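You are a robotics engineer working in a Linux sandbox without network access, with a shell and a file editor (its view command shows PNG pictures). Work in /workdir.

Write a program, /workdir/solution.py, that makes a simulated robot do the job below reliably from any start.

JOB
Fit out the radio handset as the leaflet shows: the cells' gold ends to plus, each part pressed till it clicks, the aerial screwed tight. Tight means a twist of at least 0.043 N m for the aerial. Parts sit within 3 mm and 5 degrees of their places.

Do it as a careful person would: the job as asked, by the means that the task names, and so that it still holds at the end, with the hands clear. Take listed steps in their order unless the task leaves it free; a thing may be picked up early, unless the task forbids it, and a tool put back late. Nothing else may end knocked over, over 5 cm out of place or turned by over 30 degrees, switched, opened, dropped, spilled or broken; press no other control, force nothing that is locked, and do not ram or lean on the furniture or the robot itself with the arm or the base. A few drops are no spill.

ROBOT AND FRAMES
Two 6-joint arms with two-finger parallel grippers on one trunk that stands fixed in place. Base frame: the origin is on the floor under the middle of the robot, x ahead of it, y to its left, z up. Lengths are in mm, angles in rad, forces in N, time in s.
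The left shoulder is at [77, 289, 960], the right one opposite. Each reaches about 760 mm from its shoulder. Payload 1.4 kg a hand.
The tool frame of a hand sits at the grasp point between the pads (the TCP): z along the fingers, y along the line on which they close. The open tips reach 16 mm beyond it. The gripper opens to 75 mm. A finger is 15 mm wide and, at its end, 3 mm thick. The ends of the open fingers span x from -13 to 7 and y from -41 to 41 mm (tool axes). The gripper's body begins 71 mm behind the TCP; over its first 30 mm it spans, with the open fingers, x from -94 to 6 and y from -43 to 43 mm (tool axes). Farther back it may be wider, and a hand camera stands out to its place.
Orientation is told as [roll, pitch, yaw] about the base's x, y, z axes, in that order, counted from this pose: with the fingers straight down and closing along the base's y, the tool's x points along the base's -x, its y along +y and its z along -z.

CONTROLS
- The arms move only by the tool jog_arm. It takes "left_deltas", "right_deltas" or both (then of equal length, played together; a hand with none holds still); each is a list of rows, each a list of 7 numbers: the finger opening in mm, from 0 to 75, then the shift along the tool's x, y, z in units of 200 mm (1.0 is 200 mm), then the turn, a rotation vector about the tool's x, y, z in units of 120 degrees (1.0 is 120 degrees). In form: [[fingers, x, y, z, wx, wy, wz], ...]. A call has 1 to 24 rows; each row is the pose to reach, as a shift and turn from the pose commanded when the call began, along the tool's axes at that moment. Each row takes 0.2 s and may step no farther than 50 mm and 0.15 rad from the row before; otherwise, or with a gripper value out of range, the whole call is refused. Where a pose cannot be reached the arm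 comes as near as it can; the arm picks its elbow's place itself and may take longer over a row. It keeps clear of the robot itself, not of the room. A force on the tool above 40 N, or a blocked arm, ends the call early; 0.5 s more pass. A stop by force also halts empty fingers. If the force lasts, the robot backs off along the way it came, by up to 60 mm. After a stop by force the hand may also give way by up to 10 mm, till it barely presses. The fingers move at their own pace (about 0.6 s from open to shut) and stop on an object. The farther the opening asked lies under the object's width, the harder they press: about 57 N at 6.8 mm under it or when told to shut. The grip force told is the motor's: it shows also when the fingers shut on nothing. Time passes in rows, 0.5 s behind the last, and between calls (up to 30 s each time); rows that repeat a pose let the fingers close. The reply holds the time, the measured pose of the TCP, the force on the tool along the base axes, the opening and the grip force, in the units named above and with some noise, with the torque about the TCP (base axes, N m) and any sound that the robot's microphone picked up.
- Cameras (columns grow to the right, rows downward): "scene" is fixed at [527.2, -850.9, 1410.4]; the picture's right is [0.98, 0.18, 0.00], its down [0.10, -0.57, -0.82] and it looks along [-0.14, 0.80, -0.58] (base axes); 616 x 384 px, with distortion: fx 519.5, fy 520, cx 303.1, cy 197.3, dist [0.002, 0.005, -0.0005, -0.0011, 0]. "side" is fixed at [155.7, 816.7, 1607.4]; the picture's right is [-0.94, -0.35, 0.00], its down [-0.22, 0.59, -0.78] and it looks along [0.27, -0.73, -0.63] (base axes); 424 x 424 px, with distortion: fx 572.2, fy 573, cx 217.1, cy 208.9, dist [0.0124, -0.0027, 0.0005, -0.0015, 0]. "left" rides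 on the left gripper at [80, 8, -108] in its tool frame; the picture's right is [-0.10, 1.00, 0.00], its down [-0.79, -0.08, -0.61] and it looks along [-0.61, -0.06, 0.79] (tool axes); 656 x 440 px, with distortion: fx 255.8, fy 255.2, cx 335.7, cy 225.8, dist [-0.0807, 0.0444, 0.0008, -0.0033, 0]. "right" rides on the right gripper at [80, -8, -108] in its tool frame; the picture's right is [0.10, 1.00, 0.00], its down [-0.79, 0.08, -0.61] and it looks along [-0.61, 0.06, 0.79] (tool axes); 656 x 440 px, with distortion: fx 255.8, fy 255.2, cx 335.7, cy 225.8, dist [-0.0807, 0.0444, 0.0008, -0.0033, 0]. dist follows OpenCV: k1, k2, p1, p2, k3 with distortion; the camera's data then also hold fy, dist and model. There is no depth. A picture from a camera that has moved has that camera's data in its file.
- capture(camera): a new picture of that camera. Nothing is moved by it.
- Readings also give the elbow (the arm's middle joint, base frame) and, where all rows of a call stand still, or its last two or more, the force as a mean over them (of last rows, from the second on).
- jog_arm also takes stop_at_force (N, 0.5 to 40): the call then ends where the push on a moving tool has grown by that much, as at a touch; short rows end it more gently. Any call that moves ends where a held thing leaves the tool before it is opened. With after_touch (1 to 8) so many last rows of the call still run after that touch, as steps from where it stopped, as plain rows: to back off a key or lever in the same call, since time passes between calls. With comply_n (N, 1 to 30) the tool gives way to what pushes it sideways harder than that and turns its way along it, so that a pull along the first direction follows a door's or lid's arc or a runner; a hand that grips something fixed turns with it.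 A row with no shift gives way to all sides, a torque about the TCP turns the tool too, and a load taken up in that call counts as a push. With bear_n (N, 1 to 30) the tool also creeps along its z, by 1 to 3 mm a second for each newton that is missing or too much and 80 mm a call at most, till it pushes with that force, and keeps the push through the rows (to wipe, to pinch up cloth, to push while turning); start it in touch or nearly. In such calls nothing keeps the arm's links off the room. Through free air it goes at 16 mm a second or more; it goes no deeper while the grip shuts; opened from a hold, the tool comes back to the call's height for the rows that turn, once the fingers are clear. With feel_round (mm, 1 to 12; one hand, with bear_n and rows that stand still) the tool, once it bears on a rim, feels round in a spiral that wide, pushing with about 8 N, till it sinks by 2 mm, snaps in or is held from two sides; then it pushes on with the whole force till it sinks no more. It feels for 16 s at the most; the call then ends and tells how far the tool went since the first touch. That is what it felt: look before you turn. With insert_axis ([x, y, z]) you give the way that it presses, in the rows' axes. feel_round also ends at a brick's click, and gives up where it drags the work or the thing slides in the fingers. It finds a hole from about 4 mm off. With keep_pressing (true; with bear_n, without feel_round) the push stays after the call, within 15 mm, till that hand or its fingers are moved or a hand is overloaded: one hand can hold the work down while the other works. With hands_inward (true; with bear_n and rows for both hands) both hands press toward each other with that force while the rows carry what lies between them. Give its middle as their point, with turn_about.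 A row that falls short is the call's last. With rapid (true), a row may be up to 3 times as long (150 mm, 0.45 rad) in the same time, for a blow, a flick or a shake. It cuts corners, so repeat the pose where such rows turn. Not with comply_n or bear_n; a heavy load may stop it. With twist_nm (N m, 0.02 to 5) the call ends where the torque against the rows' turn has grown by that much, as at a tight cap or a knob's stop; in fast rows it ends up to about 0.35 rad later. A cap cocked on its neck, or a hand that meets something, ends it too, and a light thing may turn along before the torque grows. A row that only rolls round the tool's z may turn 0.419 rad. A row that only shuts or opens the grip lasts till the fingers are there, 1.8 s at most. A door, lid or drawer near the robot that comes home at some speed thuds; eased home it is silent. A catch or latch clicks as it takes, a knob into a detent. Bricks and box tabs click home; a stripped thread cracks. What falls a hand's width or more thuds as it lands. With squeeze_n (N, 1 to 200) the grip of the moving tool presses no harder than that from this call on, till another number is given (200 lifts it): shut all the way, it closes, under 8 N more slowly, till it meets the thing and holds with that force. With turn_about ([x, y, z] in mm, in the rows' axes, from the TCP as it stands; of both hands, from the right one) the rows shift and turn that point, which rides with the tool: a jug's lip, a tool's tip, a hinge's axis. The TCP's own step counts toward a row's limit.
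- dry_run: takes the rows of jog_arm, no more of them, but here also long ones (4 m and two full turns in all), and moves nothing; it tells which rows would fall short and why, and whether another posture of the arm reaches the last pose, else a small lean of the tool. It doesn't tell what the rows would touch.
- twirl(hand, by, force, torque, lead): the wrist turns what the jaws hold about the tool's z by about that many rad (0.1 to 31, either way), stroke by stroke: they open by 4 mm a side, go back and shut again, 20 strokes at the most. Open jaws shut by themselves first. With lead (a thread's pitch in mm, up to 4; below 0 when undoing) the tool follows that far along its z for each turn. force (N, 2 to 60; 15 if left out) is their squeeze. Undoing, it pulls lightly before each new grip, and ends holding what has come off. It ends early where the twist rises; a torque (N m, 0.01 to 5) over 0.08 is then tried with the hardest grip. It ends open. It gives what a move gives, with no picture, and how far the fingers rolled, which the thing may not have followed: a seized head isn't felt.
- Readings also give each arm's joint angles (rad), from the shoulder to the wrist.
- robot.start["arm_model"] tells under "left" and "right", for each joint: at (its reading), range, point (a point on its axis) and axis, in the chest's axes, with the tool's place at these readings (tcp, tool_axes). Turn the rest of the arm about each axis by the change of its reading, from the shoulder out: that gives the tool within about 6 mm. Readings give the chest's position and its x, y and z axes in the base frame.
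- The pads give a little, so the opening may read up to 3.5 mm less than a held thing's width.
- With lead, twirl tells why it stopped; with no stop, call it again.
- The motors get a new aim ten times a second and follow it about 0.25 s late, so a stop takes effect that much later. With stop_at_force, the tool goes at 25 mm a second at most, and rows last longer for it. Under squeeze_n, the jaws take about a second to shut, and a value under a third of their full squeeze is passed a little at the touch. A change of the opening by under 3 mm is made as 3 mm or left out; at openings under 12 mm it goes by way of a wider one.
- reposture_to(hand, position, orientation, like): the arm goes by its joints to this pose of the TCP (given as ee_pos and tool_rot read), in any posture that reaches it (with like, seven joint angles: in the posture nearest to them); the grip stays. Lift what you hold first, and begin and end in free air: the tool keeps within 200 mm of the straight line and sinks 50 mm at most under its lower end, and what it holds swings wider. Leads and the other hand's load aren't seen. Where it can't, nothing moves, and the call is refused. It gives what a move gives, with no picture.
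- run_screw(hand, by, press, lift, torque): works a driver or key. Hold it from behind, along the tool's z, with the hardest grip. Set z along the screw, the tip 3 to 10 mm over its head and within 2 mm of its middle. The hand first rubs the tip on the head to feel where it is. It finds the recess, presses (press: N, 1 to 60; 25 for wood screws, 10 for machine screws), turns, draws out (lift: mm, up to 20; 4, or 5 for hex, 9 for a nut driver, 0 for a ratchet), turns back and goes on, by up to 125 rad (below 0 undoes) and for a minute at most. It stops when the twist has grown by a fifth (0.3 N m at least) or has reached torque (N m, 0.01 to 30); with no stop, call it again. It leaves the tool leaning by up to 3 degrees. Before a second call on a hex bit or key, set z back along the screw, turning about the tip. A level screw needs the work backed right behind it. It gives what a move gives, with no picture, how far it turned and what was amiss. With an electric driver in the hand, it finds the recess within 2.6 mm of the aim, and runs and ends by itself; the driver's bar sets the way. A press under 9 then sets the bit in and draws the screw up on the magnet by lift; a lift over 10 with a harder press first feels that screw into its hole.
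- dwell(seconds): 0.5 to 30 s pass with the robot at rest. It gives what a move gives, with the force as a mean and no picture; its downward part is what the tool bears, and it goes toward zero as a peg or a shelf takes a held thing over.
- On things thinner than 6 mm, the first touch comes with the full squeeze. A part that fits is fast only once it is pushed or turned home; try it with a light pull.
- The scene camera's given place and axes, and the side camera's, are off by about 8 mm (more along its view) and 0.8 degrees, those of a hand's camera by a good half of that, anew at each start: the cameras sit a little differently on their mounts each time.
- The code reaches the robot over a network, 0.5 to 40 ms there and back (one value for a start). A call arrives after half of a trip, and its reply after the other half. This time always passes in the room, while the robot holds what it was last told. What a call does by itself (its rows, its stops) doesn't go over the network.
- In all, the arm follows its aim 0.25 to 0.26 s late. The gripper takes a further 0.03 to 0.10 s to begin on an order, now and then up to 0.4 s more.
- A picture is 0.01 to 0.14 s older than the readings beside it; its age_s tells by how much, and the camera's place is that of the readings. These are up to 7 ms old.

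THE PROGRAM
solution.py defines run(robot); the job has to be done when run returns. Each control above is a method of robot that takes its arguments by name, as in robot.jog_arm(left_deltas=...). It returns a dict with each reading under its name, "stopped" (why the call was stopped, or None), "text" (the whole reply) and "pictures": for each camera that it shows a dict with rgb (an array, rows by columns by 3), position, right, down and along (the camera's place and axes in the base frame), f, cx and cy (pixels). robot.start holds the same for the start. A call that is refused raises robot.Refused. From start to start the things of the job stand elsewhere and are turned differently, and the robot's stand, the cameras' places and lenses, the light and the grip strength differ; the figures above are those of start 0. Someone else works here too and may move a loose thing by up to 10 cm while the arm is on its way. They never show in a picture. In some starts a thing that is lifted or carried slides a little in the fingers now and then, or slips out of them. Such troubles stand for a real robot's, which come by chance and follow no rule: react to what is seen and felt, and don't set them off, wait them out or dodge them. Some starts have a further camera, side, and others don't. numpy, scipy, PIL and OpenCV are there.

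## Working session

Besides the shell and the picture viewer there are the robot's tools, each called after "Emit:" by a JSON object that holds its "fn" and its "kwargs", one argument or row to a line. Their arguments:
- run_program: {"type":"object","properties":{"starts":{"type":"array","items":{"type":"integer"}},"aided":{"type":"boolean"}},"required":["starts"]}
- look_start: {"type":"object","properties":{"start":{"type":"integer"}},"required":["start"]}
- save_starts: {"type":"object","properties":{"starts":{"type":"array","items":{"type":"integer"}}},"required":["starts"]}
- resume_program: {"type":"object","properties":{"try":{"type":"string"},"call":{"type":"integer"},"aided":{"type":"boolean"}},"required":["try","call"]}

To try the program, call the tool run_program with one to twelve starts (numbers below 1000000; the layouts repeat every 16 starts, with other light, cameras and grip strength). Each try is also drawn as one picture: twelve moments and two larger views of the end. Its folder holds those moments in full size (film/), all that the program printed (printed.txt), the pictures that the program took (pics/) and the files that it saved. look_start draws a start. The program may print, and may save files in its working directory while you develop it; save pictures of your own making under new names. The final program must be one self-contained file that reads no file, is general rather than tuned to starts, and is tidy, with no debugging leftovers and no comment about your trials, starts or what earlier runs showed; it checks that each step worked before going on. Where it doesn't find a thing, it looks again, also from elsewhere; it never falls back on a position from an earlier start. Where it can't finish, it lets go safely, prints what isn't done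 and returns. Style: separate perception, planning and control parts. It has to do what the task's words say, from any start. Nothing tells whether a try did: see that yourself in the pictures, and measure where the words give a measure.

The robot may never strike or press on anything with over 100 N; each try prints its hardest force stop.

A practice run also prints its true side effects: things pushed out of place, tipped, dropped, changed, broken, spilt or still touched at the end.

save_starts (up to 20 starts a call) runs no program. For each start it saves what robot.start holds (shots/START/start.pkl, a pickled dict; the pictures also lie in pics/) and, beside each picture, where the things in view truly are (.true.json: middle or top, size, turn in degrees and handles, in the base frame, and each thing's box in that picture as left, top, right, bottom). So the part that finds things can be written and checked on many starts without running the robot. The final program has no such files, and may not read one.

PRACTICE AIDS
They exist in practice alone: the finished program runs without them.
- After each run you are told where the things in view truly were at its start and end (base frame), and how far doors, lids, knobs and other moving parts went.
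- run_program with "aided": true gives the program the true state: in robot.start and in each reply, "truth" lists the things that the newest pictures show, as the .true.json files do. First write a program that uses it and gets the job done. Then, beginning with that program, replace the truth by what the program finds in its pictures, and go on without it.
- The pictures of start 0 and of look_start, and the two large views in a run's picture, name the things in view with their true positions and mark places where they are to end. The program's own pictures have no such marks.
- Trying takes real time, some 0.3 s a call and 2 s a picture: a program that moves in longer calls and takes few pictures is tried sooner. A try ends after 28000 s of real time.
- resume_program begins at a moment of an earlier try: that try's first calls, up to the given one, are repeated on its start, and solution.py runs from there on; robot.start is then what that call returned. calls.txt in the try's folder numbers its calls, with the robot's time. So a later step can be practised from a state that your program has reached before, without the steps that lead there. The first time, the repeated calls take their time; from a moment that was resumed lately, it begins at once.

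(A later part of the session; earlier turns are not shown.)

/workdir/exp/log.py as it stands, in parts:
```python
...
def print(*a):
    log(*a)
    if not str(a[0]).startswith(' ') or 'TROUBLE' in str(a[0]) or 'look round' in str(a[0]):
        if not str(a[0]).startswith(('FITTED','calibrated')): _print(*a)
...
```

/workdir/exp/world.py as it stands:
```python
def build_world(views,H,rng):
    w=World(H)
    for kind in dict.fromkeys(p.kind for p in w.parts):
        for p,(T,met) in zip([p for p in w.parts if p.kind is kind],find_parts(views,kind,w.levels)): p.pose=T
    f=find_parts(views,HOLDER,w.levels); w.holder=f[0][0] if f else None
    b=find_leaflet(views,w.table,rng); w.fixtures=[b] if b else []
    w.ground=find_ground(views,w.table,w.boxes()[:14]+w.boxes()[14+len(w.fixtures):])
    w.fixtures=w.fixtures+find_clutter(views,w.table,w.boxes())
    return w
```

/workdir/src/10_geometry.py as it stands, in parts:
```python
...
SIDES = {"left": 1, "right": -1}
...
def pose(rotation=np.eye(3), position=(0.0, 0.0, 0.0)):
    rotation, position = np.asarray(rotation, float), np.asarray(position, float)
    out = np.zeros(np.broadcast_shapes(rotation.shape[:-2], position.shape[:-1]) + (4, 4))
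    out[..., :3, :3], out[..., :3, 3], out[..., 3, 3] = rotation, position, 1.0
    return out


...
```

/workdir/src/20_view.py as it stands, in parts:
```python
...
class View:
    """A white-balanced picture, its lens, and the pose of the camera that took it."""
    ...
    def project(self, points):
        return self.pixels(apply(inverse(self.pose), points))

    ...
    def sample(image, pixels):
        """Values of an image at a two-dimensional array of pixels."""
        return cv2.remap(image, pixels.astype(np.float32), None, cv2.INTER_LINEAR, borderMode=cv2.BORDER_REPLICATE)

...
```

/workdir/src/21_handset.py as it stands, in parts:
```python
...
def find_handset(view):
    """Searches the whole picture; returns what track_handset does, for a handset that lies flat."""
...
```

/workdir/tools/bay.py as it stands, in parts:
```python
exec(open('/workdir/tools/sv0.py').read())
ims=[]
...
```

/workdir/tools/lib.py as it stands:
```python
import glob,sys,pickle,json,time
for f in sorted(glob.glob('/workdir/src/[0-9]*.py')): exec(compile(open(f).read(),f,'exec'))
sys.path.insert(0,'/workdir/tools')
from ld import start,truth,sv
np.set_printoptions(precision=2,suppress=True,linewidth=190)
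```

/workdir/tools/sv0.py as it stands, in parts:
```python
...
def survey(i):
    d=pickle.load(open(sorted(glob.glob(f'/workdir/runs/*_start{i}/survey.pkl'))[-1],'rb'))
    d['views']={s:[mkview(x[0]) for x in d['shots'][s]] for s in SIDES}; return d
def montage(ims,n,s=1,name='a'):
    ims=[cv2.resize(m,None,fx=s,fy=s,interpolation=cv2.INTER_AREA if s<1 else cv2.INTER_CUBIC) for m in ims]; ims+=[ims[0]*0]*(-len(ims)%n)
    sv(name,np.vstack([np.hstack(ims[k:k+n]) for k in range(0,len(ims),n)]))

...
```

```bash
cd /workdir; cut -c1-200 runs/029_start0/log.txt | grep -v '^      \[' | head -150
```

```text
calibrated 16 misfit 1.10 [522.3 -42.7 736.6] -15.720456496690865 [True, True]
  found cell [([553.0, -261.0, 743.0], 0.76), ([536.0, -181.0, 743.0], 0.67)]
  found cover [([468.0, 127.0, 747.0], 0.95)]
  found crystal [([382.0, -51.0, 740.0], 0.98)]
  found red knob [([339.0, 31.0, 746.0], 1.0)]
  found blue knob [([373.0, 155.0, 747.0], 0.98)]
  found aerial [([491.0, -200.0, 795.0], 0.92)]
  take first cell right cost 4.4 lean 18 skew 0.0 opening 26 [ 535.6 -181.1  743.3]
    part [ 0.6 -0.5  0.0 -0.0 -0.0 -1.7]
    part None
    width 12.7 of 14.0 [-0.9 -0.3 -0.9  0.2  0.0  0.1]
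    held 1.00 [0.1 0.3 0.4] [0.1 0.3 0.4] w 12.7
  deliver first cell seat lean 15 [518.4 -48.1 791.2]
    held 1.00 [ 0.3 -0.4  1.9] [-0.0 -1.9 -0.1] w 12.4
    handset moved [-0.6 -1.2 -0.3 -0.2  0.1  0.0]
    held 0.00 [0.0 0.0 0.0] [0.0 0.0 0.0] w 12.4
    handset moved [-0.4  0.0  0.2  0.1  0.0 -0.0]
    trimmed [ 0.2  1.1 12.1 -0.0  0.2  0.2] [-0.0  0.5  0.1] w 12.7 
    lowered [-0.8 -0.1  9.4 -0.3  0.6  0.1] [-1.4 -0.4  0.8] w 12.7 
    sunk [ 0.2 -0.7  4.4 -0.4  0.4  0.0] [ 0.0 -0.1  2.9] w 12.7 
    try 0 0 height 4.4
  poke first cell right 0.0 lean 22
    handset moved [ 0.8 -0.2  0.3 -0.2 -0.2  0.1]
    8 [ 1.9 -0.4  4.1] [-0.5 -1.6  5.5] 
    14 [ 0.5 -1.3 -2.0] [ 0.9  0.0 10.6] snap
FITTED first cell clock 231.9
  take second cell right cost 2.3 lean 15 skew 0.0 opening 34 [ 552.8 -260.5  743.3]
    part [-0.3 -2.6 -0.9 -0.0  0.0 -0.5]
    part [ 0.2 -0.7 -0.1 -0.2 -0.1  0.2]
    width 12.7 of 14.0 [-0.4  0.7 -0.7 -0.2  0.3  0.3]
    held 1.00 [-0.3  0.1 -0.0] [ 0.0 -0.3  0.2] w 12.7
  deliver second cell seat lean 14 [509.1 -77.7 790.8]
    held 0.86 [0.0 0.0 0.0] [0.0 0.0 0.0] w 12.7
    handset moved [-0.2  0.1  0.1  0.0 -0.0  0.0]
    held 0.86 [0.0 0.0 0.0] [0.0 0.0 0.0] w 12.7
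    handset moved [-1.3 -0.1 -0.5  0.0  0.2  0.1]
    trimmed [ 1.1  1.2 16.0 -0.2 -0.2  0.2] [-0.1  0.1 -0.3] w 12.7 
    lowered [-0.5 -0.2 10.4 -0.6  0.3  0.2] [-1.7  0.1  0.7] w 12.7 
    sunk [-0.3 -0.5  5.2 -0.6  0.2  0.1] [3.9 2.5 8.0] w 12.7 
    try 0 0 height 5.2
    held 0.00 [0.0 0.0 0.0] [0.0 0.0 0.0] w 12.7
    handset moved [ 0.3 -0.0  0.2 -0.0  0.0 -0.1]
    trimmed [ 2.4  1.0 12.8  0.2 -0.3  0.3] [0.1 0.2 0.5] w 12.7 
    lowered [ 0.6 -1.4  4.8 -0.5  0.4  0.2] [-3.1 -2.6  0.3] w 12.7 
    sunk [ 0.8 -2.1  4.4 -0.4  0.5  0.1] [-0.5 -0.5  3.3] w 12.7 
    try 1.3 0 height 4.4
  poke second cell right 0.0 lean 15
    handset moved [-1.3 -0.6  0.3  0.1 -0.1 -1.1]
    8 [-1.1 -1.2 -1.5] [-1.7 -0.7  5.0] 
    14 [-1.6 -1.7 -2.7] [-0.6  0.0 12.5] 
    20 [-1.8 -2.2 -3.9] [ 2.1  0.5 19.3] 
  TROUBLE the right arm stopped: stopped in row 4 (right hand): the arm was blocked (hand on something outside); the commanded pose is now the measured one clock 319.5
  poke second cell right 17.0 lean 15
    handset moved [ 0.1  0.3  0.1 -0.1 -0.3  0.1]
    8 [-2.5 -2.1 -5.4] [ 0.4 -0.4  4.3] 
    14 [-3.1 -2.2 -6.7] [ 0.4 -0.2 13.0] 
  poke second cell right -17.0 lean 8
    handset moved [ 0.3 -2.3 -0.4  0.0  0.2 -0.1]
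    8 [0.4 1.3 5.0] [-1.0 -0.6  5.6] 
    14 [0.2 0.7 3.8] [ 2.2  1.4 14.6] 
    20 [-0.2  0.4  2.8] [ 2.2  0.6 20.0] 
    25 [-1.7 -0.9  0.8] [ 1.5 -0.2 24.7] 
    30 [-3.7 -1.6 -4.0] [-1.0 -1.4 28.9] 
    35 [-4.7 -1.4 -5.5] [-1.7 -1.9 34.3] 
  poke second cell right 0.0 lean 15
    handset moved [ 0.1  1.0  0.2 -0.2 -0.2 -0.0]
    8 [ -0.8  -2.9 -14.9] [1.5 0.5 2.9] 
  poke second cell right 17.0 lean 15
    handset moved [-1.3  1.5 -0.5  0.1  0.0  0.1]
    8 [-1.8 -0.5 -5.0] [-0.4 -0.1  5.7] 
    14 [-2.7 -0.5 -6.2] [ 0.5  0.6 13.2] 
  poke second cell right -17.0 lean 8
    handset moved [ 1.2 -2.0  0.5  0.2  0.2 -0.2]
    8 [-0.9 -0.5  4.7] [ 0.9 -0.3  6.1] 
    14 [-1.5 -0.6  3.7] [-2.8  0.1 14.3] 
    20 [-2.2 -0.9  2.6] [ 3.3  1.3 21.4] 
    25 [-3.1 -1.7  1.2] [-0.5 -1.2 24.6] 
    30 [-4.9 -2.6 -2.9] [ 3.0 -0.3 29.1] 
    35 [-5.9 -3.2 -5.1] [ 2.2 -0.4 35.2] 
  poke second cell right 0.0 lean 15
    handset moved [-1.1  1.4  0.0 -0.2 -0.1  0.1]
    8 [ -1.7  -2.2 -14.7] [-1.7 -1.5  1.5] 
  poke second cell right 17.0 lean 15
    handset moved [ 0.6 -0.9 -0.4  0.1 -0.1 -0.1]
    8 [-2.5 -0.7 -5.3] [-1.6 -1.2  7.4] 
    14 [-3.7 -0.5 -6.0] [ 2.8  0.9 15.3] 
  poke second cell right -17.0 lean 8
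    handset moved [ 1.2 -1.3  0.3 -0.1  0.2 -0.1]
    8 [1.6 1.9 3.1] [1.9 1.4 6.9] 
    14 [1.2 1.7 2.1] [-2.6 -1.4 12.5] 
    20 [0.3 1.5 0.9] [ 2.8  0.8 21.5] 
    25 [-1.0  1.2 -0.5] [-0.5 -0.9 24.7] 
    30 [-2.5 -1.0 -6.2] [-0.7 -0.4 29.6] 
  poke second cell right 0.0 lean 15
    handset moved [-0.5  0.6  0.2 -0.1 -0.1 -0.1]
    8 [ -2.7  -7.1 -14.8] [-0.9 -0.6  2.8] 
  poke second cell right 17.0 lean 15
    handset moved [-1.8  2.6 -0.5  0.1 -0.1  0.3]
    8 [-2.2 -2.3 -5.6] [-0.5 -1.1  5.4] 
    14 [-2.8 -2.5 -6.5] [-1.0 -0.3 12.4] 
  poke second cell right -17.0 lean 8
    handset moved [ 0.2 -0.9  0.3  0.2  0.4 -0.0]
  poke second cell right 0.0 lean 15
    handset moved [ 0.2 -0.3  0.2 -0.2 -0.2 -0.0]
    8 [ -8.9  -6.9 -17.7] [0.8 0.6 2.7] 
  poke second cell right 17.0 lean 15
    handset moved [-0.8  1.0 -0.6 -0.1 -0.1  0.1]
    8 [-3.3 -0.8 -5.4] [-0.3 -0.6  6.9] 
    14 [-3.9 -1.1 -6.4] [ 2.0  0.9 16.6] 
  poke second cell right -17.0 lean 8
    handset moved [ 0.8 -1.0  0.6  0.2  0.1 -0.1]
    8 [ -4.9  -4.1 -11.7] [0.3 0.0 2.4] 
  poke second cell right 0.0 lean 15
    handset moved [ 0.2 -0.1 -0.0 -0.1 -0.1 -0.1]
    8 [ -8.9  -6.8 -15.6] [-0.7 -0.4  2.2] 
  poke second cell right 17.0 lean 15
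    handset moved [-0.0 -0.0  0.1  0.1 -0.1 -0.1]
    8 [-2.9 -1.5 -5.7] [ 5.4  2.1 10.2] 
    14 [-3.2 -1.9 -6.8] [ 0.8  0.0 15.5] 
  poke second cell right -17.0 lean 8
    handset moved [-1.1  0.5  0.2  0.0  0.3  0.2]
  poke second cell right 0.0 lean 15
    handset moved [ 2.1 -1.9 -0.2 -0.2 -0.2 -0.3]
    8 [ -8.1  -6.6 -16.7] [ 0.5 -0.6  1.1] 
  poke second cell right 17.0 lean 15
    handset moved [-1.6  1.3 -0.6  0.0  0.0  0.2]
    8 [-3.2 -0.7 -5.2] [ 0.0 -1.4  6.1] 
    14 [-3.5 -1.3 -6.5] [-0.4  0.2 14.1] 
  poke second cell right -17.0 lean 8
    handset moved [ 0.2 -0.7  0.1  0.1  0.2  0.0]
  poke second cell right 0.0 lean 15
    handset moved [ 0.9  0.2  0.6 -0.1 -0.3 -0.3]
    8 [ -8.3  -5.6 -13.4] [-0.7 -0.1  1.2] 
  poke second cell right 17.0 lean 15
    handset moved [-2.3  1.7 -0.3  0.1  0.0  0.3]
    8 [-1.8 -1.2 -5.6] [-3.0 -2.4  5.0] 
    14 [-2.6 -1.4 -6.7] [ 0.7  0.6 13.5] 
  poke second cell right -17.0 lean 8
    handset moved [ 1.3 -1.1 -0.0  0.1  0.2  0.0]
    8 [ -3.7  -2.8 -11.8] [-2.2 -0.9  4.8] 
  poke second cell right 0.0 lean 15
    handset moved [ 0.2 -0.2  0.2 -0.2 -0.1 -0.1]
    8 [ -9.8  -9.4 -16.4] [0.4 0.9 2.4] 
  poke second cell right 17.0 lean 15
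    handset moved [ 0.6 -0.2 -0.6  0.1 -0.1  0.0]
    8 [-2.8 -0.4 -4.8] [0.1 0.1 5.6] 
    14 [-3.8 -0.5 -5.7] [-2.6 -0.6 12.7] 
    20 [-5.2 -0.8 -7.2] [ 1.5  1.4 20.9] 
  poke second cell right -17.0 lean 8
    handset moved [ 0.5 -1.1  0.4  0.1  0.2 -0.1]
```

```bash
cd /workdir; cat tools/mo.py; grep -n '\[d0' runs/029_start0/log.txt | head -14; python3 - <<'EOF'
import re
s=open('/workdir/tools/mo.py').read()
print(s.count('.png'))
EOF
ls runs/029_start0 | head -40; ls runs/029_start0/pics | head -60 | tail -30
```

```text
import sys,glob,cv2,numpy as np
# mo.py run pattern ncols [scale] [x0 y0 x1 y1]
run=sorted(glob.glob('/workdir/runs/%s*'%sys.argv[1]))[-1]; fs=sorted(f for p in sys.argv[2].split(',') for f in glob.glob(run+'/'+p+'.png')); n=int(sys.argv[3]); s=float(sys.argv[4]) if len(sys.argv)>4 else .5
ims=[]
for f in fs:
    m=cv2.imread(f)
    if len(sys.argv)>5: x0,y0,x1,y1=map(int,sys.argv[5:9]); m=m[y0:y1,x0:x1]
    m=cv2.resize(m,None,fx=s,fy=s,interpolation=cv2.INTER_AREA); cv2.putText(m,f.split('/')[-1][:-4],(4,14),0,.45,(0,0,255),1); ims.append(m)
h,w=max(m.shape[0] for m in ims),max(m.shape[1] for m in ims); ims=[cv2.copyMakeBorder(m,0,h-m.shape[0],0,w-m.shape[1],0) for m in ims]
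ims+=[ims[0]*0]*(-len(ims)%n); cv2.imwrite('/workdir/tmp/a.png',np.vstack([np.hstack(ims[k:k+n]) for k in range(0,len(ims),n)]))
9:      [d001]
11:      [d002]
14:      [d003]
17:      [d004]
20:      [d005]
33:      [d006]
35:      [d007]
38:      [d008]
41:      [d009]
44:      [d010]
51:      [d011]
2
calls.txt
d001_part.jpg
d001_part.pkl
d002_part.jpg
d002_part.pkl
d003_held.jpg
d003_held.pkl
d004_held.jpg
d004_held.pkl
d005_held.jpg
d005_held.pkl
d006_part.jpg
d006_part.pkl
d007_part.jpg
d007_part.pkl
d008_held.jpg
d008_held.pkl
d009_held.jpg
d009_held.pkl
d010_held.jpg
d010_held.pkl
d011_held.jpg
d011_held.pkl
film
film.png
log.txt
pics
printed.txt
solution.py
world.pkl
039_left.json
039_left.png
045_left.json
045_left.png
047_left.json
047_left.png
050_left.json
050_left.png
052_left.json
052_left.png
055_left.json
055_left.png
057_left.json
057_left.png
060_left.json
060_left.png
062_left.json
062_left.png
072_right.json
072_right.png
075_right.json
075_right.png
077_right.json
077_right.png
080_right.json
080_right.png
082_right.json
082_right.png
085_right.json
085_right.png
```

```bash
cd /workdir; sed -i "s/glob.glob(run+'\/'+p+'.png'))/glob.glob(run+'\/'+p+'.[pj][np]g'))/" tools/mo.py; python3 tools/mo.py 029 'd00[1-9]*,d01[01]*' 3 0.9 400 250 950 700
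```

```text
(no output)
```

View /workdir/tmp/a.png

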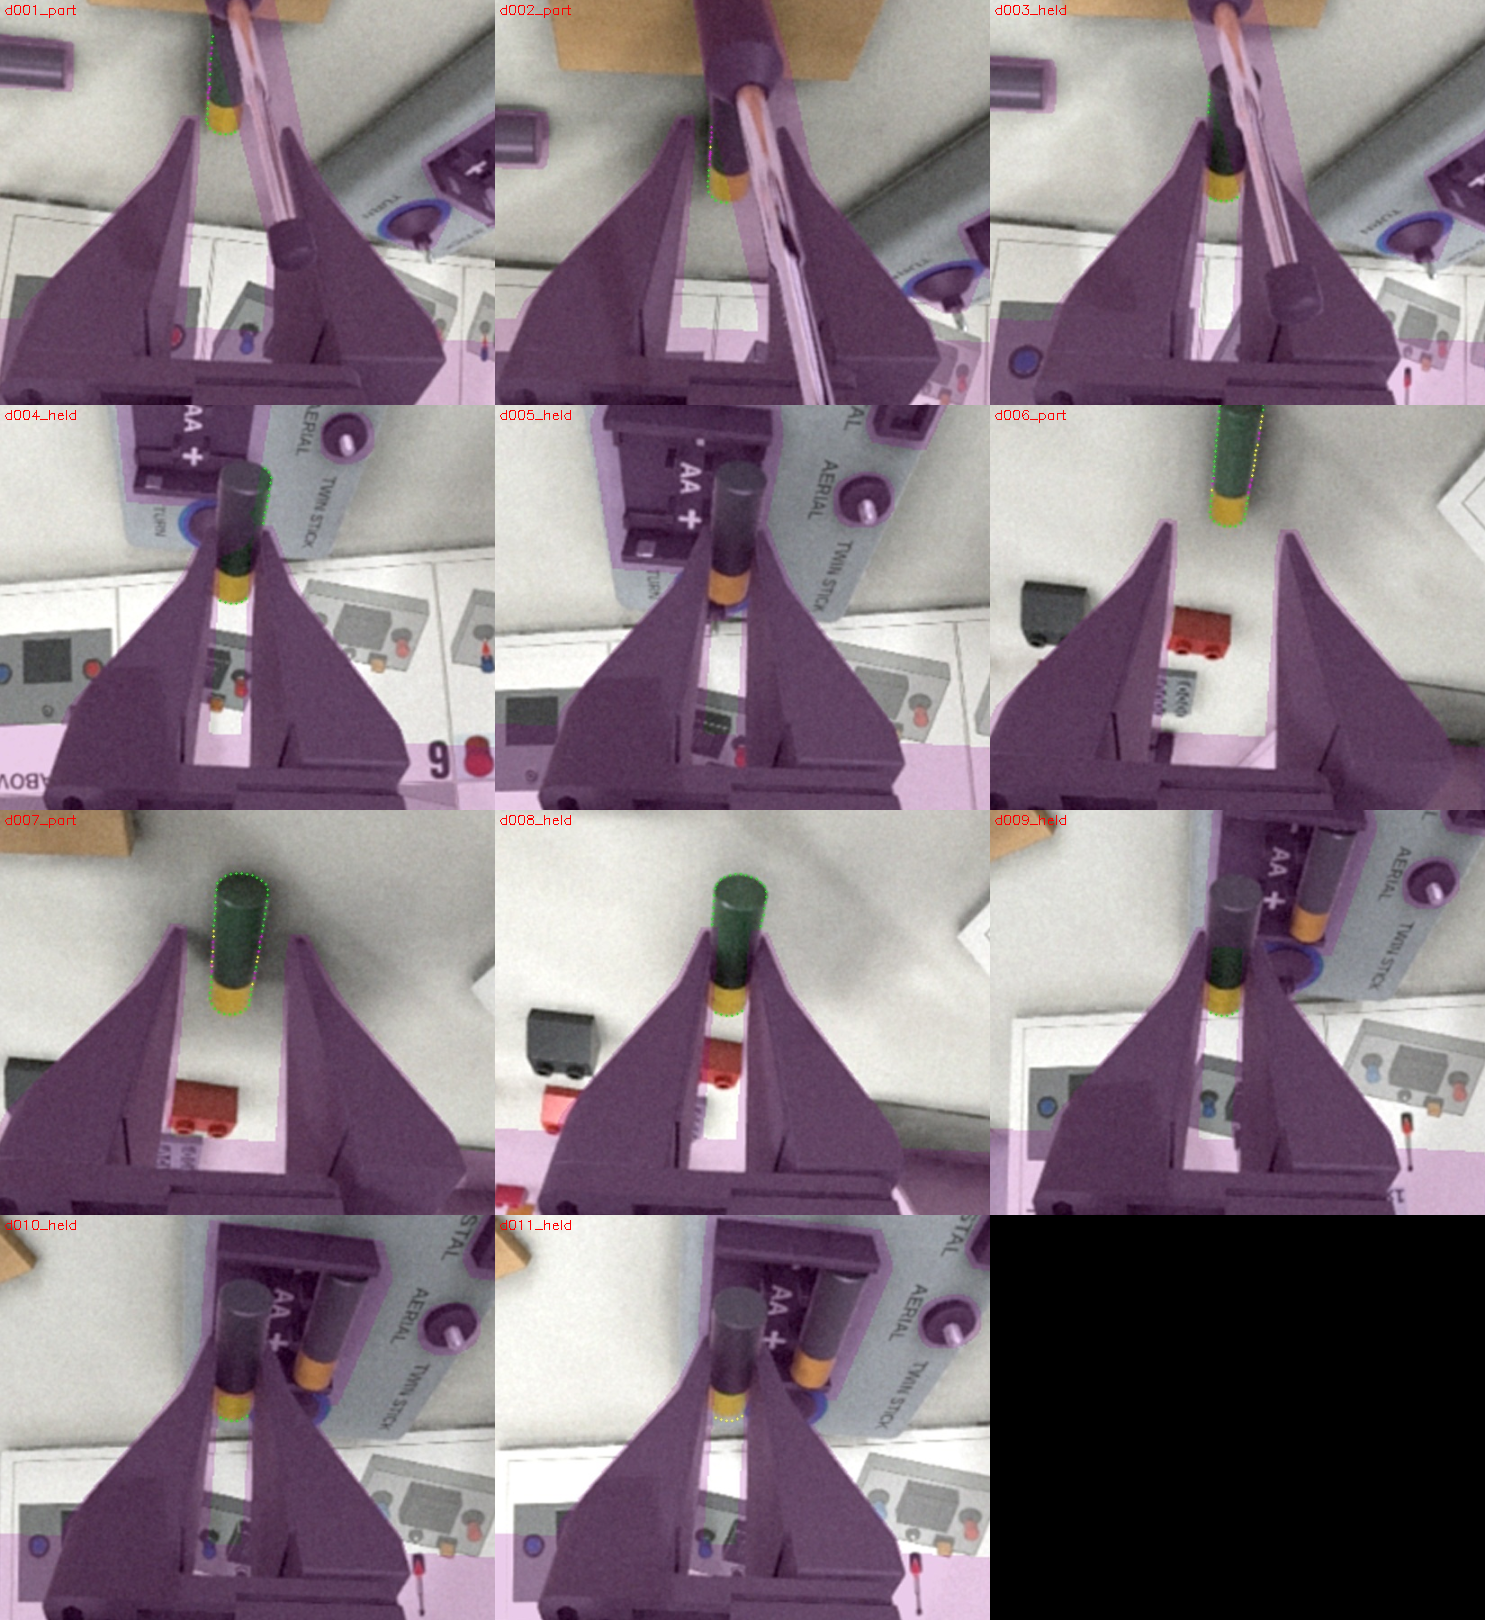

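```bash
cd /workdir; cat tools/bay.py; cat > tools/bay2.py <<'EOF'
exec(open('/workdir/tools/sv0.py').read())
ims=[]
for i in (0,3):
    d=survey(i); V=[]
    for s in SIDES:
        for v in d['views'][s]:
            f=find_handset(v)
            if f: v.pose=f[0]; V.append(v)
    V.sort(key=lambda v:np.linalg.norm(v.pose[:3,3]-(0,-20,40)))
    V=[v for v in V if v.pose[0,3]>30][:2]+[v for v in V if v.pose[0,3]<-30][:2]
    for v in V:
        x,y=np.meshgrid(np.arange(-36,36,.15),np.arange(10,-52,-.15)); g=np.stack([x,y,46+0*x],-1)
        im=(np.clip(View.sample(v.rgb,v.project(g))/.6,0,1)**.7*255).astype(np.uint8)
        for xx in (-30,-26,-25,25,26,30): cv2.line(im,(int((xx+36)/.15),0),(int((xx+36)/.15),50),(255,0,0),1); cv2.line(im,(int((xx+36)/.15),190),(int((xx+36)/.15),220),(255,0,0),1)
        cv2.putText(im,str(v.pose[:3,3].round()),(5,400),0,.5,(255,255,0),1); ims.append(im)
montage(ims,3)
EOF
python3 tools/bay2.py
```

```text
exec(open('/workdir/tools/sv0.py').read())
ims=[]
for f in sorted(glob.glob('/workdir/runs/020*/d0*.pkl')):
    v=mkview(pickle.load(open(f,'rb'))[0]); c=v.project(apply(np.eye(4),block((-32,32),(-48,6),(30,47)))); m=(c.min(0)+c.max(0))/2; h=np.ptp(c,axis=0).max()/2+3; z=420/(2*h)
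    M=np.array([[z,0,-(m[0]-h)*z],[0,z,-(m[1]-h)*z]]); im=cv2.warpAffine((np.clip(v.rgb/.6,0,1)**.8*255).astype(np.uint8),M,(420,420),flags=cv2.INTER_CUBIC)
    cv2.putText(im,f[-12:-4],(4,14),0,.5,(255,0,0),1); ims.append(im); print(f[-12:],v.pose[:3,3])
montage(ims,4)
```

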